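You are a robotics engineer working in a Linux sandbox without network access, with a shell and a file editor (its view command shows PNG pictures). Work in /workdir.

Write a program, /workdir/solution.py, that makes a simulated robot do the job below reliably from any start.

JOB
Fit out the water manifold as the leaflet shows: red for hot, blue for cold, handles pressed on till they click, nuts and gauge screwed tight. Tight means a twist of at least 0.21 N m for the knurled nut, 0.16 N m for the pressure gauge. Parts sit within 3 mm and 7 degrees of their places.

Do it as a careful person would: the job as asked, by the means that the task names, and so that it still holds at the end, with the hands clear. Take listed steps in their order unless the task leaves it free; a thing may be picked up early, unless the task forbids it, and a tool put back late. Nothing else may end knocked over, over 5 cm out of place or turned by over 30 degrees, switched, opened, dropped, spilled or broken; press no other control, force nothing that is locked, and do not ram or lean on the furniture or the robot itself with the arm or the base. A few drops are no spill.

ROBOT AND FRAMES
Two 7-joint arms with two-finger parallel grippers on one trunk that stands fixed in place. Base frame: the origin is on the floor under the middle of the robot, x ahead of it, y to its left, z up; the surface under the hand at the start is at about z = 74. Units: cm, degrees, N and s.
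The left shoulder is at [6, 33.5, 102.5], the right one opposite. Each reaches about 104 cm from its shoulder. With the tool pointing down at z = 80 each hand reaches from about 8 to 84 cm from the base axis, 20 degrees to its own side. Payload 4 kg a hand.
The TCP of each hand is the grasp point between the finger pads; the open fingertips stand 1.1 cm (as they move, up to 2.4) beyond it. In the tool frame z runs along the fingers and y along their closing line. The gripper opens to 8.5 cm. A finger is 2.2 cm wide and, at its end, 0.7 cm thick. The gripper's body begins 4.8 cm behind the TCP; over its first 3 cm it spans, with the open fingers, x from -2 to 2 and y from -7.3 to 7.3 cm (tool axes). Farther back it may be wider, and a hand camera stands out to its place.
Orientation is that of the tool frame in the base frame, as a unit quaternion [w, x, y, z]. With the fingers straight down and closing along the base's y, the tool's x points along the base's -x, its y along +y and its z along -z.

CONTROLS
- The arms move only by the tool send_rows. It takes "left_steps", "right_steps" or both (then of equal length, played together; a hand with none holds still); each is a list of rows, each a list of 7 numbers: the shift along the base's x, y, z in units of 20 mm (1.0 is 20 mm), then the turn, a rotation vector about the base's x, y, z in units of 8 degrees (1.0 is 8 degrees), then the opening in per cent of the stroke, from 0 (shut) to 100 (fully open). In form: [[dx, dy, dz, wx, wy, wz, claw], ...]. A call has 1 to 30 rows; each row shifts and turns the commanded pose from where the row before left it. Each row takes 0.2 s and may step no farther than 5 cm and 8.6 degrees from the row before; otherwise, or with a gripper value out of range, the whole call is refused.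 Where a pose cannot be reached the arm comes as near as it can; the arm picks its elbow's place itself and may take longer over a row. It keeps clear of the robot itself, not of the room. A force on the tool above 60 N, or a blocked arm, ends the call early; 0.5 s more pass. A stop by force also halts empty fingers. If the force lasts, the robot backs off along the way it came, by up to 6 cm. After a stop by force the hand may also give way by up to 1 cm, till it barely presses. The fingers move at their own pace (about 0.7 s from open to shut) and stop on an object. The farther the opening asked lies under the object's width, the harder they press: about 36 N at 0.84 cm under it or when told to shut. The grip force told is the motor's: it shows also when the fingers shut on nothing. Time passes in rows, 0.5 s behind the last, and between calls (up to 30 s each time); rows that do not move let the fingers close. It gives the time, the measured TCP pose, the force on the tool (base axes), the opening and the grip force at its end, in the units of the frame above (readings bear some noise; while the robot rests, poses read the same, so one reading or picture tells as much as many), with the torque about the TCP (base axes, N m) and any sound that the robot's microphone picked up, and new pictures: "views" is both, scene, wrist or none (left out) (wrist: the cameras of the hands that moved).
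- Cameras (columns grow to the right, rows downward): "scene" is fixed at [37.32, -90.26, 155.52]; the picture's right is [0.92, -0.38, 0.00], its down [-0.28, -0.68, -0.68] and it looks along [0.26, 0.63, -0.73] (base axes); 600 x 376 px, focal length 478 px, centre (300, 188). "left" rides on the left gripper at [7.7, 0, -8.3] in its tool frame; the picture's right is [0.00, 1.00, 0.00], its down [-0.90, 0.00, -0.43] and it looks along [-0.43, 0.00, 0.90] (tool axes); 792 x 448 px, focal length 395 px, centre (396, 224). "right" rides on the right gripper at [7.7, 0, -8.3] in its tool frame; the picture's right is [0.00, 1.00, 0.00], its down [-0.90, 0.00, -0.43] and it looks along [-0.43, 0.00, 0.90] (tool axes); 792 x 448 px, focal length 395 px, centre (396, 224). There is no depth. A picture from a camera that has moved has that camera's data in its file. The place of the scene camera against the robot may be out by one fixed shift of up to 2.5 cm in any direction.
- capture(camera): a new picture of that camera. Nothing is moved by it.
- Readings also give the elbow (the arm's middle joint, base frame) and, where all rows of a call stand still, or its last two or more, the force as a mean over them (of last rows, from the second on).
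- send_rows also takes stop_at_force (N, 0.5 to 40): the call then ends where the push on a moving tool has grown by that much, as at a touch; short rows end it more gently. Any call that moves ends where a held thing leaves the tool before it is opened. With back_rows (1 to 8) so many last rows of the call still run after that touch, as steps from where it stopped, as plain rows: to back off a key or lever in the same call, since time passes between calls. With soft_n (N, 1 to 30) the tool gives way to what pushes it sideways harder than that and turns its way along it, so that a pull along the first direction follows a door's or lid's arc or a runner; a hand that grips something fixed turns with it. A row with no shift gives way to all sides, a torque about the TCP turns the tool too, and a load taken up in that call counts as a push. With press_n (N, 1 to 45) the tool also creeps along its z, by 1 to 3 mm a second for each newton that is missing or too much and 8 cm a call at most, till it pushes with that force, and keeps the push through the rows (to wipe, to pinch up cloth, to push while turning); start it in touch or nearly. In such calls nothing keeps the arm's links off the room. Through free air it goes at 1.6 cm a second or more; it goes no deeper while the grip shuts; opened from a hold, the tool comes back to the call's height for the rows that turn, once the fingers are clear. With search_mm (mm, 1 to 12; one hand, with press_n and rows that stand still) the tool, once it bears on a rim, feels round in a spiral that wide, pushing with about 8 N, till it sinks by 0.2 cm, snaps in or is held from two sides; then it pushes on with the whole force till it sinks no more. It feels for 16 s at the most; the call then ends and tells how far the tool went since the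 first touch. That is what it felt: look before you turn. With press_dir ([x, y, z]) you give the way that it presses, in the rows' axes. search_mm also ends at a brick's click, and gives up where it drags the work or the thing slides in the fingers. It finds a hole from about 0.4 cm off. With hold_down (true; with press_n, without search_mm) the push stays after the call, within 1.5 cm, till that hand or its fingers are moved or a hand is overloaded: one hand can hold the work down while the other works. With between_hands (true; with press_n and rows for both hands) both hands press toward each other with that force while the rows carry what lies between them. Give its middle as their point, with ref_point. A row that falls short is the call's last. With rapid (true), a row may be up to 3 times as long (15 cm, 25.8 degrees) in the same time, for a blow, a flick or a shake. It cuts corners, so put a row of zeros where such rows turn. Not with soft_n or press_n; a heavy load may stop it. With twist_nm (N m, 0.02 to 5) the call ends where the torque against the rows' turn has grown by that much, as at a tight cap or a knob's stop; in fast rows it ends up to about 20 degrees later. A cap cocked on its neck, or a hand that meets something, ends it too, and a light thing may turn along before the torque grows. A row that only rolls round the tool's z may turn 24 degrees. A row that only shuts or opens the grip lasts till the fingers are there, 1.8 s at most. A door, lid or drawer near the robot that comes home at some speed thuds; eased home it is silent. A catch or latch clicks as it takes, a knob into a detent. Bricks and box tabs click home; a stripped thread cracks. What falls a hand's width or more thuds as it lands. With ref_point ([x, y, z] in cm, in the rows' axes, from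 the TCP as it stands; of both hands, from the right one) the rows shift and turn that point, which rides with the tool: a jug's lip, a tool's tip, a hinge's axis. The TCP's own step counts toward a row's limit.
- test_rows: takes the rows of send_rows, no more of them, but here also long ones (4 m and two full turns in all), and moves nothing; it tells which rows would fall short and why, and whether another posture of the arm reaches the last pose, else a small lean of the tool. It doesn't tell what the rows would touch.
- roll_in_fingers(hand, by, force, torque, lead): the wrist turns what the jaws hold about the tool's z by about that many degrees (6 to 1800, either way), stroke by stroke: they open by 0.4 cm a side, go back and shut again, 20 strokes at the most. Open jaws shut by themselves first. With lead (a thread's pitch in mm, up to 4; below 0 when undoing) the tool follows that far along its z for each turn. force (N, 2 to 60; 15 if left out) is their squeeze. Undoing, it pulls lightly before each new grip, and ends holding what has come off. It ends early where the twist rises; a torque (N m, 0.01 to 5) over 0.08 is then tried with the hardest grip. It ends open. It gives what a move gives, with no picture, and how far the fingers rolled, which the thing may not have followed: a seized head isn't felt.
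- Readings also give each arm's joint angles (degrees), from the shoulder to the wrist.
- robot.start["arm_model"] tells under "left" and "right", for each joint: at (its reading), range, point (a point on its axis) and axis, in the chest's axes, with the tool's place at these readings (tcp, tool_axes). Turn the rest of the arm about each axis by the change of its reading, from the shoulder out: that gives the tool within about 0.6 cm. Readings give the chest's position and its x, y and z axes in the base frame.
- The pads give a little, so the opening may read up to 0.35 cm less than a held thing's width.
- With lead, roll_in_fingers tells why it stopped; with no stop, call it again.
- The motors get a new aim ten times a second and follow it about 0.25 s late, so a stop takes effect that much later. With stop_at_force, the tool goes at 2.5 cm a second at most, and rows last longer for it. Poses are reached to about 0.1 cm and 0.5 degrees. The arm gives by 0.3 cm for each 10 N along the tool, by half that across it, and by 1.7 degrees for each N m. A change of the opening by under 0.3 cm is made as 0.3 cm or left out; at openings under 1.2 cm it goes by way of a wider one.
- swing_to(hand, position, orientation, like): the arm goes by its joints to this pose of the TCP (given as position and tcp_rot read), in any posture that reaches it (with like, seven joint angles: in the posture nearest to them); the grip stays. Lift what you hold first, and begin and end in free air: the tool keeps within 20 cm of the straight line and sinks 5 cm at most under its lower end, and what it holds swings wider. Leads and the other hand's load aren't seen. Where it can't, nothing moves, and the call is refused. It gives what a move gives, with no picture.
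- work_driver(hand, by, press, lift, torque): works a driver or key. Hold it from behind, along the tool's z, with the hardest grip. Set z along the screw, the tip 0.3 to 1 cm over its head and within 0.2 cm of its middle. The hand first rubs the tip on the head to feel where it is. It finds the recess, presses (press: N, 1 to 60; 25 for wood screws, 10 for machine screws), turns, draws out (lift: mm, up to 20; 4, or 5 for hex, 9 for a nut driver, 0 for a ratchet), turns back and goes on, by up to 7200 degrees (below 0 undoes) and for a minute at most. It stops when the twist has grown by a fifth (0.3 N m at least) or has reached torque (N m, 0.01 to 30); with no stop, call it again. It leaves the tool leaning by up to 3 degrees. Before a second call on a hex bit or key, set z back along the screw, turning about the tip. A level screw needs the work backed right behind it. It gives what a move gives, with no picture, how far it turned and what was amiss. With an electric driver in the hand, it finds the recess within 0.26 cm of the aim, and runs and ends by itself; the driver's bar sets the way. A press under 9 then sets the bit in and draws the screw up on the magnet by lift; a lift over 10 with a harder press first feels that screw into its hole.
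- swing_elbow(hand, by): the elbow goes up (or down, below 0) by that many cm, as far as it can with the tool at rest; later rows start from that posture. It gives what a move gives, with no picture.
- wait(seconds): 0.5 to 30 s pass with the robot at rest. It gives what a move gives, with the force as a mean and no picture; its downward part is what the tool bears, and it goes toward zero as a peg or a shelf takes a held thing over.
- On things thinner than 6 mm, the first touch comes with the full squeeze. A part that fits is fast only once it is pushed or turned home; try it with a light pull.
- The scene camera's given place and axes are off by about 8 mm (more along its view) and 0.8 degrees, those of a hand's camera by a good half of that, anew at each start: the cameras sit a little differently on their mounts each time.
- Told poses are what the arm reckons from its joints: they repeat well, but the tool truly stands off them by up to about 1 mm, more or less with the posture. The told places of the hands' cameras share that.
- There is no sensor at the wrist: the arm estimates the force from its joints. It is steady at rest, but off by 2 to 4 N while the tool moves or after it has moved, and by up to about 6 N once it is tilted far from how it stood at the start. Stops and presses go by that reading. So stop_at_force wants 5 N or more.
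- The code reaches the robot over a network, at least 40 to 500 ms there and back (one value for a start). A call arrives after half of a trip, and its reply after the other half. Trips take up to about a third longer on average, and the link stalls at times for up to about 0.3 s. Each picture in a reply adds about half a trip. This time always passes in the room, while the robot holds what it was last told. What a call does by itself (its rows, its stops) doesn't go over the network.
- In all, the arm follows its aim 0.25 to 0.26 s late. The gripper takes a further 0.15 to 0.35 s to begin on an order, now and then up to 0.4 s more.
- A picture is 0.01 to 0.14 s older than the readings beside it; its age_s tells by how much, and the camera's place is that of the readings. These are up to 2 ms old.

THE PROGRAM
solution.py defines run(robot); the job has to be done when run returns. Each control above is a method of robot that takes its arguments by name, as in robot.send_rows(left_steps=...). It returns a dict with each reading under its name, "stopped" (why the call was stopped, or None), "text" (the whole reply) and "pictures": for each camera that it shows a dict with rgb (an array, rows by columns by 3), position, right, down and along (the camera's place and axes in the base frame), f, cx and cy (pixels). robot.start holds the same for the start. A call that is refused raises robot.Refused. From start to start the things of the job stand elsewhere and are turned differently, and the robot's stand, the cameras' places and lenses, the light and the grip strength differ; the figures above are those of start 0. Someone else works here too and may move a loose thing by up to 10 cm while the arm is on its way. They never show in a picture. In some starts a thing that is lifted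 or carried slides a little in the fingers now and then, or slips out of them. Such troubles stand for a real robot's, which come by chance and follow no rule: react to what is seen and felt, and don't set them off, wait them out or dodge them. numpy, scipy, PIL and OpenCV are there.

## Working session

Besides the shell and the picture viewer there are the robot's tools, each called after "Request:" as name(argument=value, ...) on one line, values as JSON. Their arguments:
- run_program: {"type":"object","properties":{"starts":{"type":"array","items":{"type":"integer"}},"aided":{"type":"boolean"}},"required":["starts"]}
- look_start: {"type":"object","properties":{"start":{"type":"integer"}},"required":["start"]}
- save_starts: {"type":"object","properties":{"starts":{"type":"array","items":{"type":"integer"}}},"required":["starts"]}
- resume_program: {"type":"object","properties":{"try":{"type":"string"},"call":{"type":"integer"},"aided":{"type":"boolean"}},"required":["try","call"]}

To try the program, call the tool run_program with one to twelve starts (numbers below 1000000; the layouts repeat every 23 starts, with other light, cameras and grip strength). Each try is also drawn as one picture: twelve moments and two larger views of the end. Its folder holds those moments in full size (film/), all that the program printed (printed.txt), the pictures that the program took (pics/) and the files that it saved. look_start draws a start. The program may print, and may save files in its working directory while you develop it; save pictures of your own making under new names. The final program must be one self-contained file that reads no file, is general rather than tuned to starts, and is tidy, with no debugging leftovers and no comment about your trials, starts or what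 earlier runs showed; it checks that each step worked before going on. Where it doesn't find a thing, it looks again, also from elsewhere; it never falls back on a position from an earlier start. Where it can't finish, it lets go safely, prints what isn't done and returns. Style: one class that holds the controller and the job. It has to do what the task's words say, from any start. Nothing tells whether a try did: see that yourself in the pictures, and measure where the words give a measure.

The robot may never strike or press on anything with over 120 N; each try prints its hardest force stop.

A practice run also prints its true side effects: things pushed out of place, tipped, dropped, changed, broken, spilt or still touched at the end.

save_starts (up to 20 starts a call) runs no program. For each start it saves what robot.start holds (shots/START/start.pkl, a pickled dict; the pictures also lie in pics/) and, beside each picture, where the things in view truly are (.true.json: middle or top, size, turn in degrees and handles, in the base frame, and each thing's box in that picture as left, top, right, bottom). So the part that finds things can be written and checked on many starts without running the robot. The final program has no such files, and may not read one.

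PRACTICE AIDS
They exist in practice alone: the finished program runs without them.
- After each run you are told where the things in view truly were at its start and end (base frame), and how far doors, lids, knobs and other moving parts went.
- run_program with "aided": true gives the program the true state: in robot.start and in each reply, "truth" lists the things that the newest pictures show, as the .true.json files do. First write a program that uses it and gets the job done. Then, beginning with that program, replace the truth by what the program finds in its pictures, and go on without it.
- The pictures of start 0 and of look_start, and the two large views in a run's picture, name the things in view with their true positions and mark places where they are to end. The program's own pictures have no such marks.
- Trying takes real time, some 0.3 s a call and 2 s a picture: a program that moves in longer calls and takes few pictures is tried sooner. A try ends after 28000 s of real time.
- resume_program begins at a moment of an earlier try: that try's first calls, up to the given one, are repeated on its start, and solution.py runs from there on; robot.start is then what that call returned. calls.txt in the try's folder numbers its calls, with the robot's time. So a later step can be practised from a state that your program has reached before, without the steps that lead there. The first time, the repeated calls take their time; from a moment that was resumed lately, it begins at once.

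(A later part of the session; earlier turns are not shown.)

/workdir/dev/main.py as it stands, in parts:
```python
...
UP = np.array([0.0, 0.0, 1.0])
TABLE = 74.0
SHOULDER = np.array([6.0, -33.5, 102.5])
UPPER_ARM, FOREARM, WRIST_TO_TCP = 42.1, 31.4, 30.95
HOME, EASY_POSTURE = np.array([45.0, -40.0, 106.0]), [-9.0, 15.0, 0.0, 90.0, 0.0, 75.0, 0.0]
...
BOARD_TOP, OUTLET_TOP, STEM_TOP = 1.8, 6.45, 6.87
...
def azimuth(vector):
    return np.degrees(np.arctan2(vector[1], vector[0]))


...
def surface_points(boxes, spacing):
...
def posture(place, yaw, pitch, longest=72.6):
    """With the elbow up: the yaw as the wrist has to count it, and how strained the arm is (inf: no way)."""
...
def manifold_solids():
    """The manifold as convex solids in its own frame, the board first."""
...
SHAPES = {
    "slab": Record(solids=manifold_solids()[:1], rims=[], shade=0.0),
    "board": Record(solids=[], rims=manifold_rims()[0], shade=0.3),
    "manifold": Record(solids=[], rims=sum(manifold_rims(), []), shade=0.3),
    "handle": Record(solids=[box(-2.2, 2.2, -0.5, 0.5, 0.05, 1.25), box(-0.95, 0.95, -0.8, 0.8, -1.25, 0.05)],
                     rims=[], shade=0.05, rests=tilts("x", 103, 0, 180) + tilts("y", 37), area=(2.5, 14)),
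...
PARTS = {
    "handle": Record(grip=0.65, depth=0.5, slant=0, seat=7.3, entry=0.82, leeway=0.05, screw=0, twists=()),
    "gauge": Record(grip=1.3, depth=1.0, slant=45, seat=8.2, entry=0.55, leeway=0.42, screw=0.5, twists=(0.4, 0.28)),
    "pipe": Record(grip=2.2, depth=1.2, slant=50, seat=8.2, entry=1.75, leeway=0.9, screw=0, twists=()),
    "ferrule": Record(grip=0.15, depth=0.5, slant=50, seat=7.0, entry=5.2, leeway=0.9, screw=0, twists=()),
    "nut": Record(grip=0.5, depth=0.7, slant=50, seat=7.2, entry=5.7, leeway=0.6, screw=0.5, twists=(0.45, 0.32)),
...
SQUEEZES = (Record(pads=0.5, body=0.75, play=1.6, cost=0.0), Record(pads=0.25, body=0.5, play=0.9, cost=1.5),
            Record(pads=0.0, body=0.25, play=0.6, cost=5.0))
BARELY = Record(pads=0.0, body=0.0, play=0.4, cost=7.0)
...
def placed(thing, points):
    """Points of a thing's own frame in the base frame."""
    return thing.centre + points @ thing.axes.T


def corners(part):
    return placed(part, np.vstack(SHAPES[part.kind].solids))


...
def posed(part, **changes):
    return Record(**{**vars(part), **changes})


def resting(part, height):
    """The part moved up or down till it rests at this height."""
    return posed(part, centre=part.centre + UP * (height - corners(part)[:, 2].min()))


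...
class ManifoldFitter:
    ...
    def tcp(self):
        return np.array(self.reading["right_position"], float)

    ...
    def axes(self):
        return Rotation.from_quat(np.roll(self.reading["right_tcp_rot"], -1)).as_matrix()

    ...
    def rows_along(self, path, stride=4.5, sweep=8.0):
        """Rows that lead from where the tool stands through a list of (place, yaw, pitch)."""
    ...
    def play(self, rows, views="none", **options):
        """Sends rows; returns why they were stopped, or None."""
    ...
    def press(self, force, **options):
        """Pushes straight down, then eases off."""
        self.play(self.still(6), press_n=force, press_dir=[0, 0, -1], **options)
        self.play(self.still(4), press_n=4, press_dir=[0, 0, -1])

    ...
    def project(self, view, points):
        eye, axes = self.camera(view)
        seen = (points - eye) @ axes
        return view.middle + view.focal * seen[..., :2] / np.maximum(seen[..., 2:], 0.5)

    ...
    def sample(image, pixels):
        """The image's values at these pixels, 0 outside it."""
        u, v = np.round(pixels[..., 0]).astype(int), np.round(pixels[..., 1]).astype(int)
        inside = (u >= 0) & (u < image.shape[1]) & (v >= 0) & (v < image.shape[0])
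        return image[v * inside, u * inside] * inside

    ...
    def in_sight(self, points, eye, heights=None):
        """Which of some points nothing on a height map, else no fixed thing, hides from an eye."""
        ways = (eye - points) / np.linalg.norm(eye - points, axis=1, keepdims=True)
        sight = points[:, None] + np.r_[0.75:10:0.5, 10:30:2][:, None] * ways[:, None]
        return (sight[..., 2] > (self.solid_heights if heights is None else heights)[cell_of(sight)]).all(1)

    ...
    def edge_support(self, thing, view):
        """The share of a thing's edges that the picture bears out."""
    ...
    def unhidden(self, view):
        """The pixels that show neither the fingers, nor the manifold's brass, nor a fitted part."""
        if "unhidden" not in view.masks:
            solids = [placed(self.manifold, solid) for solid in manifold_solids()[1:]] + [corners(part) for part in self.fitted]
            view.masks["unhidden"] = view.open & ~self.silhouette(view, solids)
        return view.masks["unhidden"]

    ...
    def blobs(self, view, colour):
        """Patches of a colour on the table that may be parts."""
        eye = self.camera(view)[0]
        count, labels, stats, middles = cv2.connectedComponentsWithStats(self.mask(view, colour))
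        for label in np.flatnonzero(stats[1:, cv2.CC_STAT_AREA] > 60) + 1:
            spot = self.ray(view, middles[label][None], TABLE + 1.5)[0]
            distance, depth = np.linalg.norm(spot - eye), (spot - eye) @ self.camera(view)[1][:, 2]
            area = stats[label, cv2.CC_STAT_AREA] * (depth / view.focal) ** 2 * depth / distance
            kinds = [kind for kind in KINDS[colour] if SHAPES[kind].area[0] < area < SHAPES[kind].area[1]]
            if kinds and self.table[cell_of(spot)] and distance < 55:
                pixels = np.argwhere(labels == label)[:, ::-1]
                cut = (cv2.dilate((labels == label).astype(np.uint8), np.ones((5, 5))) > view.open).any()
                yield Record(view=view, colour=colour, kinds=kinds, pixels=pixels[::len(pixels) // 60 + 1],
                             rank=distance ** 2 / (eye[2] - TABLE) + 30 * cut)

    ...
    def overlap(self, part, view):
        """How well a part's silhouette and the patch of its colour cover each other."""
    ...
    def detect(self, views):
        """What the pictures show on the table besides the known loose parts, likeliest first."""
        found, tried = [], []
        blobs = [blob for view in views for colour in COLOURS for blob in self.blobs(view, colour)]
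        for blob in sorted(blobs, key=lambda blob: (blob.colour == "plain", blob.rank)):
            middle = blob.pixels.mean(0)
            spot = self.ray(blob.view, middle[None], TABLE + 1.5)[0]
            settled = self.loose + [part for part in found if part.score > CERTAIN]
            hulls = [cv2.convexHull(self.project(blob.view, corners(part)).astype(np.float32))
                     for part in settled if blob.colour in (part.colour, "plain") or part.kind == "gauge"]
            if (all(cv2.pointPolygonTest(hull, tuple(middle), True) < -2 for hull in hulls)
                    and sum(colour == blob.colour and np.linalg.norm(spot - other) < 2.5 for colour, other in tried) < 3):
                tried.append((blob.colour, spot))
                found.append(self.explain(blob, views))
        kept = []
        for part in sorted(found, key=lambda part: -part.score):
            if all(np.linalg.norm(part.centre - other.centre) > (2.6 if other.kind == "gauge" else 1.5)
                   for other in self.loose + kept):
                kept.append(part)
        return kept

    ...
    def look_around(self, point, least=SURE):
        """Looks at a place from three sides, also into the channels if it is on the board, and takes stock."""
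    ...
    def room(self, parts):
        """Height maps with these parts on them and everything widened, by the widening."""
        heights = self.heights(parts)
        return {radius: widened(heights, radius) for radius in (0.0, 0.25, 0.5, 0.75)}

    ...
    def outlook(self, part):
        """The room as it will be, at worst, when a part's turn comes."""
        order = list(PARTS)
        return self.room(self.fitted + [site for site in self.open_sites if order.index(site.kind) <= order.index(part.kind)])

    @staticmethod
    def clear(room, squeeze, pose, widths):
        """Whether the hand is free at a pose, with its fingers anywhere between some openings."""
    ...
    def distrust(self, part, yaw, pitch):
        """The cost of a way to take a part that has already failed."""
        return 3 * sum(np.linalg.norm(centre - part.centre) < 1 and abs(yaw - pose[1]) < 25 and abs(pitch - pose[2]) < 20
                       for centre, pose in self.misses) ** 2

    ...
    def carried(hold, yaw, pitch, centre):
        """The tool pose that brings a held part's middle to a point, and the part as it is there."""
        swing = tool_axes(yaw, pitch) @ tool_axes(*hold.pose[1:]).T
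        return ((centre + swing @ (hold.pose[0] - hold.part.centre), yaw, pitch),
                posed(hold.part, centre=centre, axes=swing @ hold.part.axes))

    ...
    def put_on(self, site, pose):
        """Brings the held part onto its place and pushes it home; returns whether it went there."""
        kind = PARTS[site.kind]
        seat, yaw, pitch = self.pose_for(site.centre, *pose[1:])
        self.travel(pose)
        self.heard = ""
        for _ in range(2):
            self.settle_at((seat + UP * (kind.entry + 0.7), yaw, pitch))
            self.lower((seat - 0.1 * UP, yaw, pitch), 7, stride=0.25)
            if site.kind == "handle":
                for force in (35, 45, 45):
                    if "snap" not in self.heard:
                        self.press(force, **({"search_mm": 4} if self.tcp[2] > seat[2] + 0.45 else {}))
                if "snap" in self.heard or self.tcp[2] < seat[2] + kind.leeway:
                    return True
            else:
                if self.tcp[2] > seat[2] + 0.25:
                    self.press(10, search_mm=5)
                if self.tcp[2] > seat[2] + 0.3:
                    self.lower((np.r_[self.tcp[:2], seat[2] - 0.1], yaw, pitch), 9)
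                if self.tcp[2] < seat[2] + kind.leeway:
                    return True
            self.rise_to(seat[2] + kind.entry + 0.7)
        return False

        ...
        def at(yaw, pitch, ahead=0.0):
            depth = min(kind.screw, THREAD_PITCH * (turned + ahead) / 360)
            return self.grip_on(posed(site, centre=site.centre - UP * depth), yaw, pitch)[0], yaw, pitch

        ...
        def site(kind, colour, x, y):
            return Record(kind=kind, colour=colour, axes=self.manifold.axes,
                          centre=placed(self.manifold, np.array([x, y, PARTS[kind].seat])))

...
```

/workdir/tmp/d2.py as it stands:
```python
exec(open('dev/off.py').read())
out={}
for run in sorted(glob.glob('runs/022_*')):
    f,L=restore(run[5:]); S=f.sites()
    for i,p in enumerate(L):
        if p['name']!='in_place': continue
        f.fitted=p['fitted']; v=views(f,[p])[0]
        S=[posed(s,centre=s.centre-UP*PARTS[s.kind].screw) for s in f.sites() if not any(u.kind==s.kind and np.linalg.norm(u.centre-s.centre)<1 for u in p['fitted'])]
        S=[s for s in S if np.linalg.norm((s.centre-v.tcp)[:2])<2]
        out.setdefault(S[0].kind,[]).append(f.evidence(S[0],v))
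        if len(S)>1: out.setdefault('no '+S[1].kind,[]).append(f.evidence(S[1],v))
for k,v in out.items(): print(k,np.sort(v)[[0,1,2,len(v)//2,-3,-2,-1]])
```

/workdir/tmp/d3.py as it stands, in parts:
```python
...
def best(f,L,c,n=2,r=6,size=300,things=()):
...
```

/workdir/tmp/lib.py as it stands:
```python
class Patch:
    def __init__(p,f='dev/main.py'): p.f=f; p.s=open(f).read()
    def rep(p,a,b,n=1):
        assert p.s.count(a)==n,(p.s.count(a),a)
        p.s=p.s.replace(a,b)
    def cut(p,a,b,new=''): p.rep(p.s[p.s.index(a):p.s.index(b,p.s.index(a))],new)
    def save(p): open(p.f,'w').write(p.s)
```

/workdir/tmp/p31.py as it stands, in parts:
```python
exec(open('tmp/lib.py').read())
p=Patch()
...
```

```bash
cd /workdir && python - <<'E'
exec(open('tmp/lib.py').read())
p=Patch()
p.rep('''                for force in (35, 45, 45):
                    if "snap" not in self.heard:
                        self.press(force, **({"search_mm": 4} if self.tcp[2] > seat[2] + 0.45 else {}))
                if "snap" in self.heard or self.tcp[2] < seat[2] + kind.leeway:
                    return True
''','''                self.press(35, **({"search_mm": 4} if self.tcp[2] > seat[2] + kind.leeway else {}))
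                for _ in range(2):
                    if "snap" not in self.heard:
                        self.press(45)
                if "snap" in self.heard:
                    return True
''')
p.rep('seat=7.3, entry=0.82, leeway=0.05','seat=7.3, entry=0.82, leeway=0.45')
p.save()
E
awk 'length>120{print FNR": "length": "$0}' dev/main.py
```

```text
337: 123:         rough = 180 + azimuth(self.tcp - WRIST_TO_TCP * self.axes[:, 2] - SHOULDER) + self.reading["right_joint angles"][6]
479: 125:                 self.play(self.rows_along([(self.tcp + 0.15 * (HOME - self.tcp) + 3 * UP, self.yaw, 0.7 * self.pitch)], 2.5))
702: 128:             solids = [placed(self.manifold, solid) for solid in manifold_solids()[1:]] + [corners(part) for part in self.fitted]
749: 121:             seen = self.in_sight(around, eye) & ((self.sample(self.unhidden(view), pixels) > 0) | (point[2] > TABLE + 5))
779: 126:         marks = sorted((0.5 * self.edge_support(part, view) + 0.5 * self.overlap(part, view) for view in views), reverse=True)
785: 122:         """How far a would-be gauge shows its white face or brass stem, and a would-be nut bright steel round its bore."""
866: 127:         return max(found, key=lambda part: part.score, default=Record(kind=None, colour=blob.colour, centre=centre, score=0.0))
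879: 122:                     and sum(colour == blob.colour and np.linalg.norm(spot - other) < 2.5 for colour, other in tried) < 3):
927: 121:         cutouts = [posed(view, tone=green[..., None] * np.float32([0.5, 0, -0.5])) for view, green in zip(views, greens)]
939: 124:             label = placed(self.manifold, surface_points([(-3.1, -2.1, 6.3 * side, 8.7 * side, BOARD_TOP, BOARD_TOP)], 0.2))
1083: 126:             point = min(doubts, key=lambda part: np.linalg.norm(part.centre - self.manifold.centre) / 100 - part.score).centre
1109: 126:         return self.room(self.fitted + [site for site in self.open_sites if order.index(site.kind) <= order.index(part.kind)])
1131: 121:         spans = ((placed(part, SHAPES[part.kind].solids[0]) if body_alone else corners(part)) - part.centre) @ axes[:, 1]
1143: 121:         return 3 * sum(np.linalg.norm(centre - part.centre) < 1 and abs(yaw - pose[1]) < 25 and abs(pitch - pose[2]) < 20
1200: 130:                 squeezes = list(takewhile(lambda squeeze: self.clear(room, squeeze, pose, (width, min(span + squeeze.play, 8.5))),
1205: 126:                         cost=strain + squeezes[-1].cost / 2 + abs(aside) + 8 * slant + 8 * wedge - 2 * depth + abs(pitch) / 16
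1250: 124:         """Tool poses that set a part down on bare places after pitching it by an angle, easiest first: cost, pose, part."""
1253: 127:             (offset, _, _), part = self.carried(hold, yaw, pitch, resting(self.carried(hold, yaw, pitch, 0 * UP)[1], 0).centre)
1257: 124:                     options.append((strain + rank / 25 + abs(counted - hold.pose[1]) / 200, (spot + offset, counted, pitch),
1264: 124:         """The pitches that turn a part in this hold upright, or so far that it topples, or from upside down to its side."""
1347: 123:                 length = max(takewhile(lambda way: self.clear(room, BARELY, (place - way * frame[:, 0], yaw, 0), (width,)),
1502: 128:                 free = posture(place, yaw, pitch)[1] < np.inf and self.clear(room, BARELY, (place, yaw, pitch), (width + play,))
1541: 127:             stopped = self.play(self.rows_along([at(yaw, pitch, yaws[0] - yaw) for yaw in yaws[1:]], sweep=8.5), twist_nm=0.35)
```

```bash
cd /workdir && python - <<'E'
exec(open('tmp/lib.py').read())
p=Patch()
p.rep('''        rough = 180 + azimuth(self.tcp - WRIST_TO_TCP * self.axes[:, 2] - SHOULDER) + self.reading["right_joint angles"][6]
''','''        wrist = self.tcp - WRIST_TO_TCP * self.axes[:, 2]
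        rough = 180 + azimuth(wrist - SHOULDER) + self.reading["right_joint angles"][6]
''')
p.rep('''                self.play(self.rows_along([(self.tcp + 0.15 * (HOME - self.tcp) + 3 * UP, self.yaw, 0.7 * self.pitch)], 2.5))
''','''                nearer = self.tcp + 0.15 * (HOME - self.tcp) + 3 * UP
                self.play(self.rows_along([(nearer, self.yaw, 0.7 * self.pitch)], 2.5))
''')
p.rep('''            solids = [placed(self.manifold, solid) for solid in manifold_solids()[1:]] + [corners(part) for part in self.fitted]
''','''            solids = [placed(self.manifold, solid) for solid in manifold_solids()[1:]]
            solids += [corners(part) for part in self.fitted]
''')
p.rep('''            seen = self.in_sight(around, eye) & ((self.sample(self.unhidden(view), pixels) > 0) | (point[2] > TABLE + 5))
''','''            unhidden = (self.sample(self.unhidden(view), pixels) > 0) | (point[2] > TABLE + 5)
            seen = self.in_sight(around, eye) & unhidden
''')
p.rep('''        marks = sorted((0.5 * self.edge_support(part, view) + 0.5 * self.overlap(part, view) for view in views), reverse=True)
''','''        marks = sorted((self.edge_support(part, view) + self.overlap(part, view)) / 2 for view in views)[::-1]
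''')
p.rep('''"""How far a would-be gauge shows its white face or brass stem, and a would-be nut bright steel round its bore."""''','''"""How far a would-be gauge shows its white face or brass stem, and a nut bright steel round its bore."""''')
p.rep('''        return max(found, key=lambda part: part.score, default=Record(kind=None, colour=blob.colour, centre=centre, score=0.0))
''','''        unknown = Record(kind=None, colour=blob.colour, centre=centre, score=0.0)
        return max(found, key=lambda part: part.score, default=unknown)
''')
p.rep('''            if (all(cv2.pointPolygonTest(hull, tuple(middle), True) < -2 for hull in hulls)
                    and sum(colour == blob.colour and np.linalg.norm(spot - other) < 2.5 for colour, other in tried) < 3):
''','''            tries = sum(colour == blob.colour and np.linalg.norm(spot - other) < 2.5 for colour, other in tried)
            if tries < 3 and all(cv2.pointPolygonTest(hull, tuple(middle), True) < -2 for hull in hulls):
''')
p.rep('''        cutouts = [posed(view, tone=green[..., None] * np.float32([0.5, 0, -0.5])) for view, green in zip(views, greens)]
''','''        tint = np.float32([0.5, 0, -0.5])
        cutouts = [posed(view, tone=green[..., None] * tint) for view, green in zip(views, greens)]
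''')
p.rep('''            label = placed(self.manifold, surface_points([(-3.1, -2.1, 6.3 * side, 8.7 * side, BOARD_TOP, BOARD_TOP)], 0.2))
            colours = self.sample(self.colours(view), self.project(view, label))
''','''            label = surface_points([(-3.1, -2.1, 6.3 * side, 8.7 * side, BOARD_TOP, BOARD_TOP)], 0.2)
            colours = self.sample(self.colours(view), self.project(view, placed(self.manifold, label)))
''')
p.rep('''            point = min(doubts, key=lambda part: np.linalg.norm(part.centre - self.manifold.centre) / 100 - part.score).centre
            self.look_around(point, least)
            doubts = [part for part in doubts if np.linalg.norm(part.centre - point) > 7]
''','''            best = max(doubts, key=lambda part: part.score - np.linalg.norm(part.centre - self.manifold.centre) / 100)
            self.look_around(best.centre, least)
            doubts = [part for part in doubts if np.linalg.norm(part.centre - best.centre) > 7]
''')
p.rep('''        order = list(PARTS)
        return self.room(self.fitted + [site for site in self.open_sites if order.index(site.kind) <= order.index(part.kind)])
''','''        earlier = list(PARTS)[:list(PARTS).index(part.kind) + 1]
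        return self.room(self.fitted + [site for site in self.open_sites if site.kind in earlier])
''')
p.rep('''        spans = ((placed(part, SHAPES[part.kind].solids[0]) if body_alone else corners(part)) - part.centre) @ axes[:, 1]
''','''        gripped = placed(part, SHAPES[part.kind].solids[0]) if body_alone else corners(part)
        spans = (gripped - part.centre) @ axes[:, 1]
''')
p.rep('''        return 3 * sum(np.linalg.norm(centre - part.centre) < 1 and abs(yaw - pose[1]) < 25 and abs(pitch - pose[2]) < 20
                       for centre, pose in self.misses) ** 2
''','''        failed = [pose for centre, pose in self.misses if np.linalg.norm(centre - part.centre) < 1]
        return 3 * sum(abs(yaw - pose[1]) < 25 and abs(pitch - pose[2]) < 20 for pose in failed) ** 2
''')
p.rep('''                squeezes = list(takewhile(lambda squeeze: self.clear(room, squeeze, pose, (width, min(span + squeeze.play, 8.5))),
                                          (BARELY, *SQUEEZES[::-1])))
                if squeezes:
                    found.append(Record(
                        part=part, pose=pose, skew=True, width=width, opening=span + squeezes[-1].play, lean=None,
                        cost=strain + squeezes[-1].cost / 2 + abs(aside) + 8 * slant + 8 * wedge - 2 * depth + abs(pitch) / 16
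                        + self.distrust(part, counted, pitch)))
''','''                squeezes = list(takewhile(
                    lambda squeeze: self.clear(room, squeeze, pose, (width, min(span + squeeze.play, 8.5))),
                    (BARELY, *SQUEEZES[::-1])))
                if squeezes:
                    found.append(Record(
                        part=part, pose=pose, skew=True, width=width, opening=span + squeezes[-1].play, lean=None,
                        cost=strain + squeezes[-1].cost / 2 + abs(aside) + 8 * slant + 8 * wedge - 2 * depth
                        + abs(pitch) / 16 + self.distrust(part, counted, pitch)))
''')
p.rep('''"""Tool poses that set a part down on bare places after pitching it by an angle, easiest first: cost, pose, part."""''','''"""Ways to set a part down on a bare place after pitching it by an angle, easiest first: cost, pose, part."""''')
p.rep('''            (offset, _, _), part = self.carried(hold, yaw, pitch, resting(self.carried(hold, yaw, pitch, 0 * UP)[1], 0).centre)
''','''            _, swung = self.carried(hold, yaw, pitch, np.zeros(3))
            (offset, _, _), part = self.carried(hold, yaw, pitch, resting(swung, 0).centre)
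''')
p.rep('''                    options.append((strain + rank / 25 + abs(counted - hold.pose[1]) / 200, (spot + offset, counted, pitch),
                                    posed(part, centre=spot + part.centre)))
''','''                    options.append((strain + rank / 25 + abs(counted - hold.pose[1]) / 200,
                                    (spot + offset, counted, pitch), posed(part, centre=spot + part.centre)))
''')
p.rep('''"""The pitches that turn a part in this hold upright, or so far that it topples, or from upside down to its side."""''','''"""The pitches that turn a held part upright, or so far that it topples, or from upside down to its side."""''')
p.rep('''                length = max(takewhile(lambda way: self.clear(room, BARELY, (place - way * frame[:, 0], yaw, 0), (width,)),
                                       np.arange(0, wanted + idle, 0.5)), default=0)
''','''                length = max(takewhile(
                    lambda way: self.clear(room, BARELY, (place - way * frame[:, 0], yaw, 0), (width,)),
                    np.arange(0, wanted + idle, 0.5)), default=0)
''')
p.rep('''                free = posture(place, yaw, pitch)[1] < np.inf and self.clear(room, BARELY, (place, yaw, pitch), (width + play,))
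''','''                pose = (place, yaw, pitch)
                free = posture(*pose)[1] < np.inf and self.clear(room, BARELY, pose, (width + play,))
''')
p.rep('''            stopped = self.play(self.rows_along([at(yaw, pitch, yaws[0] - yaw) for yaw in yaws[1:]], sweep=8.5), twist_nm=0.35)
''','''            path = [at(yaw, pitch, yaws[0] - yaw) for yaw in yaws[1:]]
            stopped = self.play(self.rows_along(path, sweep=8.5), twist_nm=0.35)
''')
p.save()
E
awk 'length>120{print FNR": "length": "$0}' dev/main.py
python - <<'E'
import ast,re
s=open('/workdir/dev/main.py').read(); t=ast.parse(s)
names=[n.name for n in ast.walk(t) if isinstance(n,ast.FunctionDef)]+[x.id for n in t.body if isinstance(n,ast.Assign) for tt in n.targets for x in ast.walk(tt) if isinstance(x,ast.Name)]+[a.asname or a.name for n in t.body if isinstance(n,(ast.Import,ast.ImportFrom)) for a in n.names]
print([n for n in set(names) if len(re.findall(r'\b'+re.escape(n)+r'\b',s))<2])
for f in ast.walk(t):
    if isinstance(f,ast.FunctionDef):
        st={x.id for x in ast.walk(f) if isinstance(x,ast.Name) and isinstance(x.ctx,ast.Store)}|{a.arg for a in f.args.args}
        ld={x.id for x in ast.walk(f) if isinstance(x,ast.Name) and isinstance(x.ctx,ast.Load)}
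        if st-ld-{'_','self'}: print(f.name,st-ld-{'_','self'})
print([a for a in set(re.findall(r'self\.(\w+)',s)) if len(re.findall(r'\.'+a+r'\b',s))<2 and a not in names])
E
cat dev/main.py dev/d2.py > solution.py
```

```text
['__init__']
blobs {'count'}
[]
```

```bash
cd /workdir && sed -i 's/        count, labels, stats, middles = cv2.connectedComponentsWithStats/        _, labels, stats, middles = cv2.connectedComponentsWithStats/' dev/main.py && cat dev/main.py dev/d2.py > solution.py && python -c "import solution" && python tmp/a2.py 2>&1 | tail -5 | cut -c1-200; timeout 500 python tmp/t6.py 2>&1 | tail -5 | cut -c1-200
```

```text
18: 24 9s hla-32/-32! hla-4/-4!!
19: 23 8s hst45/-58!
20: 24 9s hla8/8! nfi-8/-8!
21: 22 7s NOPLANgauge[]
22: 25 10s hla-54/-54k hst45/-58! [-15,14;0,155]
```

Request:
run_program(starts=[345,346,347,348,349,350,351,352,353,354,355,356], aided=true)

```text
start 345: the program ran to its end; ended at 1355 s after 585 calls; force stops 0; side effects: none; picture: runs/032_start345/film.png
truly, at the start (base frame, cm): red pipe middle [55.5, -1.3, 78.1], turned -90.0 degrees; ferrule middle [63.3, -49.9, 74.5], turned -122.0 degrees; red pipe middle [65.5, -1.3, 78.1], turned -90.0 degrees; ferrule middle [82.1, -47.2, 74.5], turned 101.0 degrees; blue pipe middle [70.5, -1.3, 78.1], turned -90.0 degrees; ferrule middle [81.9, -37.5, 74.5], turned 114.0 degrees; blue pipe middle [60.5, -1.3, 78.1], turned -90.0 degrees; ferrule middle [56.4, -49.6, 74.5], turned -40.0 degrees; knurled nut middle [45.0, -0.1, 75.2], turned -54.0 degrees; red valve handle middle [50.7, -46.9, 74.8], turned 122.0 degrees; knurled nut middle [80.4, -10.1, 75.2], turned -111.0 degrees; red valve handle middle [77.5, -33.8, 74.8], turned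 -3.0 degrees; knurled nut middle [54.6, -21.7, 75.2], turned -166.0 degrees; blue valve handle middle [89.1, -57.0, 74.8], turned -50.0 degrees; knurled nut middle [55.8, -9.2, 75.2], turned -121.0 degrees; blue valve handle middle [49.6, -53.8, 74.8], turned 83.0 degrees
truly, at the end (base frame, cm): red pipe middle [62.5, -17.7, 82.2], turned -134.0 degrees; red pipe middle [62.6, -24.3, 82.2], turned -91.0 degrees; blue pipe middle [62.5, -39.3, 82.2], turned -88.0 degrees; blue pipe middle [62.5, -32.7, 82.2], turned -90.0 degrees; knurled nut middle [62.5, -24.3, 80.7], turned -92.0 degrees; red valve handle middle [68.3, -17.7, 81.3], turned -90.0 degrees; knurled nut middle [62.5, -39.3, 80.7], turned -98.0 degrees; red valve handle middle [68.3, -24.3, 81.3], turned 90.0 degrees; knurled nut middle [62.5, -32.7, 80.7], turned 177.0 degrees; blue valve handle middle [68.3, -39.3, 81.3], turned 91.0 degrees; knurled nut middle [62.5, -17.7, 80.7], turned -94.0 degrees; blue valve handle middle [68.3, -32.7, 81.3], turned -90.0 degrees; pressure gauge middle [73.0, -28.5, 81.7], turned 135.0 degrees

start 346: the program ran to its end; ended at 1539 s after 632 calls; force stops 0; side effects: none; picture: runs/032_start346/film.png
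truly, at the start (base frame, cm): red pipe middle [50.5, 3.7, 78.1], turned -90.0 degrees; ferrule middle [42.1, -41.6, 74.5], turned 13.0 degrees; red pipe middle [60.5, 3.7, 78.1], turned -90.0 degrees; ferrule middle [52.5, -44.0, 74.5], turned -36.0 degrees; blue pipe middle [65.5, 3.7, 78.1], turned -90.0 degrees; ferrule middle [66.3, -44.5, 74.5], turned 70.0 degrees; blue pipe middle [55.5, 3.7, 78.1], turned -90.0 degrees; ferrule middle [50.2, -19.8, 74.5], turned 45.0 degrees; knurled nut middle [56.6, 10.9, 75.2], turned -39.0 degrees; red valve handle middle [87.9, -49.5, 74.8], turned -86.0 degrees; knurled nut middle [50.4, -38.1, 75.2], turned 159.0 degrees; red valve handle middle [72.7, -48.3, 74.8], turned -72.0 degrees; knurled nut middle [73.8, -34.2, 75.2], turned 103.0 degrees; blue valve handle middle [42.3, -53.8, 74.8], turned 10.0 degrees; knurled nut middle [73.2, -23.9, 75.2], turned 160.0 degrees; blue valve handle middle [56.4, -48.4, 74.8], turned 89.0 degrees
truly, at the end (base frame, cm): red pipe middle [57.5, -12.7, 82.2], turned -134.0 degrees; ferrule middle [57.5, -27.7, 81.0], turned 14.0 degrees; red pipe middle [57.5, -19.3, 82.2], turned -90.0 degrees; ferrule middle [57.6, -12.8, 81.0], turned -36.0 degrees; blue pipe middle [57.5, -34.3, 82.2], turned -89.0 degrees; ferrule middle [57.5, -19.3, 81.0], turned 40.0 degrees; blue pipe middle [57.5, -27.7, 82.2], turned -90.0 degrees; ferrule middle [57.6, -34.3, 81.0], turned 75.0 degrees; knurled nut middle [57.5, -19.3, 80.7], turned -101.0 degrees; red valve handle middle [63.3, -19.3, 81.3], turned 90.0 degrees; knurled nut middle [57.5, -12.7, 80.7], turned -157.0 degrees; red valve handle middle [63.3, -12.7, 81.3], turned 90.0 degrees; knurled nut middle [57.5, -27.7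, 80.7], turned 72.0 degrees; blue valve handle middle [63.3, -27.7, 81.3], turned -90.0 degrees; knurled nut middle [57.5, -34.3, 80.7], turned 127.0 degrees; blue valve handle middle [63.3, -34.3, 81.3], turned -90.0 degrees

start 347: the program ran to its end; ended at 1910 s after 718 calls; force stops 0; side effects: none; picture: runs/032_start347/film.png
truly, at the start (base frame, cm): red pipe middle [50.5, 3.7, 78.1], turned -90.0 degrees; ferrule middle [43.6, -28.6, 74.5], turned 35.0 degrees; red pipe middle [60.5, 3.7, 78.1], turned -90.0 degrees; ferrule middle [50.0, -35.1, 74.5], turned -120.0 degrees; blue pipe middle [65.5, 3.7, 78.1], turned -90.0 degrees; ferrule middle [74.2, -40.3, 74.5], turned -62.0 degrees; blue pipe middle [55.5, 3.7, 78.1], turned -90.0 degrees; ferrule middle [53.2, -50.8, 74.5], turned 75.0 degrees; knurled nut middle [45.2, -15.2, 75.2], turned -77.0 degrees; red valve handle middle [49.3, -41.3, 74.8], turned 48.0 degrees; knurled nut middle [57.7, 10.4, 75.2], turned 97.0 degrees; red valve handle middle [37.0, -42.0, 74.8], turned -163.0 degrees; knurled nut middle [73.4, -34.1, 75.2], turned 68.0 degrees; blue valve handle middle [62.2, -47.8, 74.8], turned -75.0 degrees; knurled nut middle [67.4, 10.3, 75.2], turned 16.0 degrees; blue valve handle middle [70.5, -47.8, 74.8], turned 133.0 degrees
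truly, at the end (base frame, cm): red pipe middle [57.5, -12.7, 82.2], turned -136.0 degrees; ferrule middle [57.6, -34.3, 81.0], turned 35.0 degrees; red pipe middle [57.5, -19.3, 82.2], turned -91.0 degrees; ferrule middle [57.6, -27.7, 81.0], turned -80.0 degrees; blue pipe middle [57.5, -34.3, 82.2], turned -88.0 degrees; ferrule middle [57.5, -19.3, 81.0], turned -47.0 degrees; blue pipe middle [57.5, -27.7, 82.2], turned -88.0 degrees; knurled nut middle [57.5, -12.7, 80.7], turned -49.0 degrees; red valve handle middle [63.3, -12.7, 81.3], turned -90.0 degrees; knurled nut middle [57.5, -19.3, 80.7], turned 82.0 degrees; knurled nut middle [57.5, -27.7, 80.7], turned 80.0 degrees; blue valve handle middle [63.3, -34.3, 81.3], turned -90.0 degrees; knurled nut middle [57.5, -34.3, 80.7], turned 171.0 degrees; blue valve handle middle [63.3, -27.7, 81.3], turned -90.0 degrees; pressure gauge middle [68.0, -23.5, 81.7], turned 76.0 degrees; leg socket middle [50.5, 65.8, 75.8], turned -90.0 degrees

start 348: the program ran to its end; ended at 1434 s after 615 calls; force stops 0; side effects: none; picture: runs/032_start348/film.png
truly, at the start (base frame, cm): red pipe middle [55.5, 8.7, 78.1], turned -90.0 degrees; ferrule middle [54.0, -38.2, 74.5], turned 64.0 degrees; red pipe middle [65.5, 8.7, 78.1], turned -90.0 degrees; ferrule middle [48.5, -40.8, 74.5], turned -61.0 degrees; blue pipe middle [70.5, 8.7, 78.1], turned -90.0 degrees; ferrule middle [54.1, -14.8, 74.5], turned -130.0 degrees; blue pipe middle [60.5, 8.7, 78.1], turned -90.0 degrees; ferrule middle [60.1, -39.5, 74.5], turned 151.0 degrees; knurled nut middle [49.0, -8.9, 75.2], turned 155.0 degrees; red valve handle middle [35.1, -41.1, 74.8], turned -101.0 degrees; knurled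 nut middle [79.9, -23.5, 75.2], turned -77.0 degrees; red valve handle middle [78.9, -40.1, 74.8], turned -82.0 degrees; knurled nut middle [80.4, 0.4, 75.2], turned 16.0 degrees; blue valve handle middle [67.8, -38.2, 74.8], turned 160.0 degrees; knurled nut middle [47.5, 6.9, 75.2], turned -29.0 degrees; blue valve handle middle [65.3, -45.3, 74.8], turned -72.0 degrees
truly, at the end (base frame, cm): red pipe middle [62.5, -7.7, 82.2], turned -135.0 degrees; red pipe middle [62.5, -14.4, 82.2], turned -120.0 degrees; blue pipe middle [62.5, -29.3, 82.2], turned -121.0 degrees; blue pipe middle [62.5, -22.7, 82.2], turned -90.0 degrees; knurled nut middle [62.5, -7.7, 80.7], turned -176.0 degrees; red valve handle middle [68.3, -7.7, 81.3], turned 90.0 degrees; knurled nut middle [62.5, -22.7, 80.7], turned -110.0 degrees; red valve handle middle [68.3, -14.3, 81.3], turned 90.0 degrees; knurled nut middle [62.5, -29.3, 80.7], turned 28.0 degrees; blue valve handle middle [68.3, -29.3, 81.3], turned -90.0 degrees; knurled nut middle [62.5, -14.3, 80.7], turned -31.0 degrees; blue valve handle middle [68.3, -22.7, 81.3], turned -90.0 degrees; pressure gauge middle [73.0, -18.5, 81.7], turned 7.0 degrees; leg socket middle [55.5, 70.8, 75.8], turned -90.0 degrees; locking pin middle [54.5, 33.4, 76.7], turned -90.0 degrees

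start 349: the program ran to its end; ended at 1570 s after 600 calls; force stops 0; side effects: none; picture: runs/032_start349/film.png
truly, at the start (base frame, cm): red pipe middle [50.5, 3.7, 78.1], turned -90.0 degrees; ferrule middle [54.2, -42.8, 74.5], turned 14.0 degrees; red pipe middle [60.5, 3.7, 78.1], turned -90.0 degrees; ferrule middle [66.5, -48.7, 74.5], turned -165.0 degrees; blue pipe middle [65.5, 3.7, 78.1], turned -90.0 degrees; ferrule middle [47.1, -22.2, 74.5], turned 3.0 degrees; blue pipe middle [55.5, 3.7, 78.1], turned -90.0 degrees; ferrule middle [48.1, -36.6, 74.5], turned -66.0 degrees; knurled nut middle [42.4, -16.7, 75.2], turned -22.0 degrees; red valve handle middle [60.8, -42.7, 74.8], turned 102.0 degrees; knurled nut middle [74.8, -3.8, 75.2], turned -38.0 degrees; red valve handle middle [74.3, -40.7, 74.8], turned -63.0 degrees; knurled nut middle [61.7, 10.1, 75.2], turned 172.0 degrees; blue valve handle middle [79.2, -52.1, 74.8], turned 90.0 degrees; knurled nut middle [46.9, -27.1, 75.2], turned 159.0 degrees; blue valve handle middle [40.2, -40.5, 74.8], turned -135.0 degrees
truly, at the end (base frame, cm): red pipe middle [57.5, -12.7, 82.2], turned -135.0 degrees; red pipe middle [57.6, -19.3, 82.2], turned -91.0 degrees; blue pipe middle [57.5, -34.3, 82.2], turned -90.0 degrees; ferrule middle [57.5, -34.3, 81.0], turned -43.0 degrees; blue pipe middle [57.5, -27.7, 82.2], turned -89.0 degrees; knurled nut middle [57.5, -19.3, 80.7], turned -22.0 degrees; red valve handle middle [63.3, -19.3, 81.3], turned -90.0 degrees; knurled nut middle [57.5, -34.3, 80.7], turned -55.0 degrees; red valve handle middle [63.3, -12.7, 81.3], turned -90.0 degrees; knurled nut middle [57.5, -27.7, 80.7], turned 81.0 degrees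; blue valve handle middle [63.3, -34.3, 81.3], turned -90.0 degrees; knurled nut middle [57.5, -12.7, 80.7], turned 157.0 degrees; blue valve handle middle [63.3, -27.7, 81.3], turned 90.0 degrees; pressure gauge middle [68.0, -23.5, 81.7], turned -108.0 degrees; locking pin middle [49.5, 28.4, 76.7], turned -90.0 degrees

start 350: the program ran to its end; ended at 1468 s after 601 calls; force stops 0; side effects: none; picture: runs/032_start350/film.png
truly, at the start (base frame, cm): red pipe middle [55.5, 3.7, 78.1], turned -90.0 degrees; ferrule middle [59.1, -42.1, 74.5], turned 62.0 degrees; red pipe middle [65.5, 3.7, 78.1], turned -90.0 degrees; ferrule middle [43.5, -26.2, 74.5], turned 167.0 degrees; blue pipe middle [70.5, 3.7, 78.1], turned -90.0 degrees; ferrule middle [53.0, -12.9, 74.5], turned 21.0 degrees; blue pipe middle [60.5, 3.7, 78.1], turned -90.0 degrees; ferrule middle [72.0, -45.9, 74.5], turned -116.0 degrees; knurled nut middle [43.0, -2.4, 75.2], turned 63.0 degrees; red valve handle middle [49.6, -46.3, 74.8], turned -19.0 degrees; knurled nut middle [76.3, 11.1, 75.2], turned 115.0 degrees; red valve handle middle [47.9, -34.0, 74.8], turned -153.0 degrees; knurled nut middle [54.2, -27.8, 75.2], turned -89.0 degrees; blue valve handle middle [67.5, -51.9, 74.8], turned -149.0 degrees; knurled nut middle [81.2, -16.9, 75.2], turned 98.0 degrees; blue valve handle middle [79.1, -41.4, 74.8], turned -166.0 degrees
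truly, at the end (base frame, cm): red pipe middle [62.5, -19.3, 82.2], turned -89.0 degrees; blue pipe middle [62.5, -34.4, 82.2], turned -108.0 degrees; knurled nut middle [62.5, -34.3, 80.7], turned 130.0 degrees; pressure gauge middle [73.0, -23.5, 81.7], turned 15.0 degrees; leg socket middle [55.5, 65.8, 75.8], turned -90.0 degrees; leg socket middle [55.5, 74.6, 75.8], turned -90.0 degrees

start 351: the program ran to its end; ended at 1532 s after 597 calls; force stops 0; side effects: none; picture: runs/032_start351/film.png
truly, at the start (base frame, cm): red pipe middle [55.5, 8.7, 78.1], turned -90.0 degrees; ferrule middle [58.6, -38.3, 74.5], turned -8.0 degrees; red pipe middle [65.5, 8.7, 78.1], turned -90.0 degrees; ferrule middle [89.9, -44.3, 74.5], turned -47.0 degrees; blue pipe middle [70.5, 8.7, 78.1], turned -90.0 degrees; ferrule middle [80.1, -6.0, 74.5], turned 127.0 degrees; blue pipe middle [60.5, 8.7, 78.1], turned -90.0 degrees; ferrule middle [55.8, -18.5, 74.5], turned -164.0 degrees; knurled nut middle [54.2, -26.5, 75.2], turned -71.0 degrees; red valve handle middle [42.4, -28.4, 74.8], turned -87.0 degrees; knurled nut middle [49.6, -15.9, 75.2], turned 5.0 degrees; red valve handle middle [74.2, -38.8, 74.8], turned -162.0 degrees; knurled nut middle [67.7, 3.9, 75.2], turned -32.0 degrees; blue valve handle middle [65.3, -39.1, 74.8], turned -172.0 degrees; knurled nut middle [49.3, 8.9, 75.2], turned 169.0 degrees; blue valve handle middle [77.5, -49.3, 74.8], turned 32.0 degrees
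truly, at the end (base frame, cm): red pipe middle [62.5, -7.7, 82.2], turned -136.0 degrees; red pipe middle [62.5, -14.3, 82.2], turned -116.0 degrees; blue pipe middle [62.5, -29.3, 82.2], turned -120.0 degrees; blue pipe middle [62.5, -22.7, 82.2], turned -89.0 degrees; knurled nut middle [62.5, -22.7, 80.7], turned -103.0 degrees; red valve handle middle [68.3, -7.7, 81.3], turned 90.0 degrees; knurled nut middle [62.5, -14.3, 80.7], turned -8.0 degrees; red valve handle middle [68.3, -14.3, 81.3], turned 90.0 degrees; knurled nut middle [62.5, -29.3, 80.7], turned -78.0 degrees; blue valve handle middle [68.3, -22.7, 81.3], turned -90.0 degrees; knurled nut middle [62.5, -7.7, 80.7], turned 152.0 degrees; blue valve handle middle [68.3, -29.3, 81.3], turned -90.0 degrees; pressure gauge middle [73.0, -18.5, 81.7], turned -41.0 degrees; leg socket middle [55.5, 70.8, 75.8], turned -90.0 degrees; locking pin middle [54.5, 33.4, 76.7], turned -90.0 degrees

start 352: the program ran to its end; ended at 1469 s after 612 calls; force stops 0; side effects: none; picture: runs/032_start352/film.png
truly, at the start (base frame, cm): red pipe middle [50.5, 13.7, 78.1], turned -90.0 degrees; ferrule middle [49.6, -5.0, 74.5], turned -173.0 degrees; red pipe middle [60.5, 13.7, 78.1], turned -90.0 degrees; ferrule middle [49.1, -23.7, 74.5], turned 64.0 degrees; blue pipe middle [65.5, 13.7, 78.1], turned -90.0 degrees; ferrule middle [65.0, -44.0, 74.5], turned 144.0 degrees; blue pipe middle [55.5, 13.7, 78.1], turned -90.0 degrees; ferrule middle [44.1, -28.0, 74.5], turned -42.0 degrees; knurled nut middle [40.0, -7.0, 75.2], turned 56.0 degrees; red valve handle middle [52.7, -29.5, 74.8], turned 62.0 degrees; knurled nut middle [83.5, 14.6, 75.2], turned 31.0 degrees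; red valve handle middle [61.7, -34.4, 74.8], turned -23.0 degrees; knurled nut middle [44.9, 6.3, 75.2], turned 102.0 degrees; blue valve handle middle [73.0, -40.4, 74.8], turned -9.0 degrees; knurled nut middle [66.7, 8.2, 75.2], turned 13.0 degrees; blue valve handle middle [75.7, -23.8, 74.8], turned -135.0 degrees
truly, at the end (base frame, cm): red pipe middle [57.5, -2.7, 82.2], turned -135.0 degrees; ferrule middle [57.5, -9.4, 81.0], turned 127.0 degrees; red pipe middle [57.5, -9.3, 82.2], turned -105.0 degrees; ferrule middle [57.6, -17.7, 81.0], turned 108.0 degrees; blue pipe middle [57.5, -24.3, 82.2], turned -122.0 degrees; blue pipe middle [57.6, -17.7, 82.2], turned -90.0 degrees; ferrule middle [57.5, -24.3, 81.0], turned -43.0 degrees; knurled nut middle [57.5, -2.7, 80.7], turned 84.0 degrees; red valve handle middle [63.3, -9.3, 81.3], turned -90.0 degrees; knurled nut middle [57.5, -24.3, 80.7], turned 87.0 degrees; red valve handle middle [63.3, -2.7, 81.3], turned -90.0 degrees; knurled nut middle [57.5, -9.3, 80.7], turned 70.0 degrees; blue valve handle middle [63.3, -17.7, 81.3], turned -90.0 degrees; knurled nut middle [57.5, -17.7, 80.7], turned -80.0 degrees; blue valve handle middle [63.3, -24.3, 81.3], turned -90.0 degrees; pressure gauge middle [68.0, -13.5, 81.7], turned 147.0 degrees

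start 353: the program ran to its end; ended at 1392 s after 605 calls; force stops 0; side effects: none; picture: runs/032_start353/film.png
truly, at the start (base frame, cm): red pipe middle [60.5, -1.3, 78.1], turned -90.0 degrees; ferrule middle [74.3, -52.4, 74.5], turned -3.0 degrees; red pipe middle [70.5, -1.3, 78.1], turned -90.0 degrees; ferrule middle [55.4, -48.7, 74.5], turned -49.0 degrees; blue pipe middle [75.5, -1.3, 78.1], turned -90.0 degrees; ferrule middle [81.8, -46.3, 74.5], turned 95.0 degrees; blue pipe middle [65.5, -1.3, 78.1], turned -90.0 degrees; ferrule middle [68.3, -60.9, 74.5], turned 134.0 degrees; knurled nut middle [58.3, -11.0, 75.2], turned -62.0 degrees; red valve handle middle [42.1, -51.1, 74.8], turned -73.0 degrees; knurled nut middle [66.6, -8.4, 75.2], turned 70.0 degrees; red valve handle middle [65.8, -48.4, 74.8], turned -167.0 degrees; knurled nut middle [53.0, 1.8, 75.2], turned 35.0 degrees; blue valve handle middle [61.8, -41.9, 74.8], turned -127.0 degrees; knurled nut middle [57.0, -16.8, 75.2], turned 114.0 degrees; blue valve handle middle [56.0, -27.5, 74.8], turned 107.0 degrees
truly, at the end (base frame, cm): red pipe middle [67.5, -17.7, 82.2], turned -120.0 degrees; red pipe middle [67.5, -24.3, 82.2], turned -87.0 degrees; blue pipe middle [67.5, -39.3, 82.2], turned -104.0 degrees; ferrule middle [67.6, -39.3, 81.0], turned 125.0 degrees; blue pipe middle [67.6, -32.7, 82.2], turned -89.0 degrees; knurled nut middle [67.5, -24.3, 80.7], turned -64.0 degrees; knurled nut middle [67.5, -17.7, 80.7], turned 94.0 degrees; red valve handle middle [73.3, -24.3, 81.3], turned 90.0 degrees; knurled nut middle [67.5, -32.7, 80.7], turned 27.0 degrees; blue valve handle middle [73.3, -39.3, 81.3], turned 90.0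 degrees; knurled nut middle [67.5, -39.3, 80.7], turned 25.0 degrees; blue valve handle middle [73.3, -32.7, 81.3], turned -90.0 degrees; pressure gauge middle [78.0, -28.5, 81.7], turned 11.0 degrees; leg socket middle [60.5, 60.8, 75.8], turned -90.0 degrees

start 354: the program ran to its end; ended at 1602 s after 651 calls; force stops 0; side effects: none; picture: runs/032_start354/film.png
truly, at the start (base frame, cm): red pipe middle [55.5, 3.7, 78.1], turned -90.0 degrees; ferrule middle [61.5, -50.2, 74.5], turned 43.0 degrees; red pipe middle [65.5, 3.7, 78.1], turned -90.0 degrees; ferrule middle [46.0, -35.9, 74.5], turned 7.0 degrees; blue pipe middle [70.5, 3.7, 78.1], turned -90.0 degrees; ferrule middle [79.9, -13.3, 74.5], turned -170.0 degrees; blue pipe middle [60.5, 3.7, 78.1], turned -90.0 degrees; ferrule middle [52.6, -24.7, 74.5], turned 156.0 degrees; knurled nut middle [41.2, -7.8, 75.2], turned 55.0 degrees; red valve handle middle [56.2, -17.4, 74.8], turned 64.0 degrees; knurled nut middle [49.3, 3.2, 75.2], turned -23.0 degrees; red valve handle middle [63.8, -44.6, 74.8], turned -19.0 degrees; knurled nut middle [67.9, 10.7, 75.2], turned -118.0 degrees; blue valve handle middle [80.5, -29.8, 74.8], turned -38.0 degrees; knurled nut middle [79.1, -4.7, 75.2], turned 99.0 degrees; blue valve handle middle [50.3, -33.3, 74.8], turned 168.0 degrees
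truly, at the end (base frame, cm): red pipe middle [62.5, -12.7, 82.2], turned -135.0 degrees; red pipe middle [62.5, -19.3, 82.2], turned -90.0 degrees; ferrule middle [62.6, -27.8, 81.0], turned 6.0 degrees; blue pipe middle [62.5, -34.3, 82.2], turned -108.0 degrees; ferrule middle [62.6, -34.3, 81.0], turned -170.0 degrees; blue pipe middle [62.5, -27.7, 82.2], turned -92.0 degrees; ferrule middle [62.6, -19.3, 81.0], turned -159.0 degrees; knurled nut middle [62.5, -12.7, 80.7], turned 85.0 degrees; red valve handle middle [68.3, -19.3, 81.3], turned -90.0 degrees; knurled nut middle [62.5, -19.3, 80.7], turned -41.0 degrees; red valve handle middle [68.3, -12.7, 81.3], turned -90.0 degrees; knurled nut middle [62.5, -27.7, 80.7], turned 173.0 degrees; blue valve handle middle [68.3, -34.3, 81.3], turned -90.0 degrees; knurled nut middle [62.5, -34.3, 80.7], turned 97.0 degrees; blue valve handle middle [68.3, -27.7, 81.3], turned -89.0 degrees; pressure gauge middle [73.0, -23.5, 81.7], turned 16.0 degrees

start 355: the program ran to its end; ended at 1582 s after 619 calls; force stops 0; side effects: none; picture: runs/032_start355/film.png
truly, at the start (base frame, cm): red pipe middle [55.5, 3.7, 78.1], turned -90.0 degrees; ferrule middle [55.8, -43.4, 74.5], turned -158.0 degrees; red pipe middle [65.5, 3.7, 78.1], turned -90.0 degrees; ferrule middle [50.2, -40.3, 74.5], turned 66.0 degrees; blue pipe middle [70.5, 3.7, 78.1], turned -90.0 degrees; ferrule middle [79.2, -29.7, 74.5], turned 132.0 degrees; blue pipe middle [60.5, 3.7, 78.1], turned -90.0 degrees; ferrule middle [74.2, -44.4, 74.5], turned -100.0 degrees; knurled nut middle [51.3, -12.8, 75.2], turned 93.0 degrees; red valve handle middle [78.2, -47.7, 74.8], turned 178.0 degrees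; knurled nut middle [78.3, -5.3, 75.2], turned 98.0 degrees; red valve handle middle [68.5, -53.9, 74.8], turned 30.0 degrees; knurled nut middle [62.2, -3.3, 75.2], turned -31.0 degrees; blue valve handle middle [61.5, -44.7, 74.8], turned 22.0 degrees; knurled nut middle [51.4, -19.3, 75.2], turned 157.0 degrees; blue valve handle middle [56.0, -50.6, 74.8], turned 178.0 degrees
truly, at the end (base frame, cm): red pipe middle [62.5, -12.7, 82.2], turned -136.0 degrees; red pipe middle [62.5, -19.3, 82.2], turned -90.0 degrees; blue pipe middle [62.5, -34.3, 82.2], turned -105.0 degrees; blue pipe middle [62.5, -27.7, 82.2], turned -91.0 degrees; knurled nut middle [62.5, -19.3, 80.7], turned 90.0 degrees; red valve handle middle [68.3, -19.3, 81.3], turned -90.0 degrees; knurled nut middle [62.5, -34.3, 80.7], turned 111.0 degrees; red valve handle middle [68.3, -12.7, 81.3], turned -90.0 degrees; knurled nut middle [62.5, -12.7, 80.7], turned -2.0 degrees; blue valve handle middle [68.3, -34.3, 81.3], turned -90.0 degrees; knurled nut middle [62.5, -27.7, 80.7], turned 126.0 degrees; blue valve handle middle [68.3, -27.7, 81.3], turned 90.0 degrees; pressure gauge middle [73.0, -23.5, 81.7], turned -47.0 degrees; leg socket middle [55.5, 65.8, 75.8], turned -90.0 degrees; leg socket middle [55.5, 74.6, 75.8], turned -90.0 degrees

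start 356: the program ran to its end; ended at 1573 s after 634 calls; force stops 0; side effects: none; picture: runs/032_start356/film.png
truly, at the start (base frame, cm): red pipe middle [50.5, 3.7, 78.1], turned -90.0 degrees; ferrule middle [47.4, -26.9, 74.5], turned -119.0 degrees; red pipe middle [60.5, 3.7, 78.1], turned -90.0 degrees; ferrule middle [49.6, -46.0, 74.5], turned -23.0 degrees; blue pipe middle [65.5, 3.7, 78.1], turned -90.0 degrees; ferrule middle [44.3, -21.6, 74.5], turned -16.0 degrees; blue pipe middle [55.5, 3.7, 78.1], turned -90.0 degrees; ferrule middle [54.6, -44.1, 74.5], turned 162.0 degrees; knurled nut middle [55.8, 11.8, 75.2], turned -81.0 degrees; red valve handle middle [73.4, -19.5, 74.8], turned -23.0 degrees; knurled nut middle [35.6, -13.3, 75.2], turned 13.0 degrees; red valve handle middle [56.5, -50.2, 74.8], turned 14.0 degrees; knurled nut middle [73.6, -4.6, 75.2], turned 80.0 degrees; blue valve handle middle [50.3, -18.5, 74.8], turned 178.0 degrees; knurled nut middle [46.7, -2.9, 75.2], turned 84.0 degrees; blue valve handle middle [68.7, -46.8, 74.8], turned -79.0 degrees
truly, at the end (base frame, cm): red pipe middle [57.5, -12.7, 82.2], turned -135.0 degrees; red pipe middle [57.5, -19.3, 82.2], turned -90.0 degrees; blue pipe middle [57.5, -34.3, 82.2], turned -90.0 degrees; blue pipe middle [57.5, -27.7, 82.2], turned -91.0 degrees; knurled nut middle [57.5, -19.3, 80.7], turned -161.0 degrees; red valve handle middle [63.3, -19.3, 81.3], turned 90.0 degrees; knurled nut middle [57.5, -27.7, 80.7], turned -3.0 degrees; red valve handle middle [63.3, -12.7, 81.3], turned 90.0 degrees; knurled nut middle [57.5, -34.3, 80.7], turned 77.0 degrees; blue valve handle middle [63.3, -34.3, 81.3], turned -90.0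 degrees; knurled nut middle [57.5, -12.7, 80.7], turned 112.0 degrees; blue valve handle middle [63.3, -27.7, 81.3], turned -90.0 degrees; pressure gauge middle [68.0, -23.5, 81.7], turned -49.0 degrees; leg socket middle [50.5, 65.8, 75.8], turned -90.0 degrees; leg socket middle [50.5, 74.6, 75.8], turned -90.0 degrees; leg socket middle [59.3, 65.8, 75.8], turned -90.0 degrees
```

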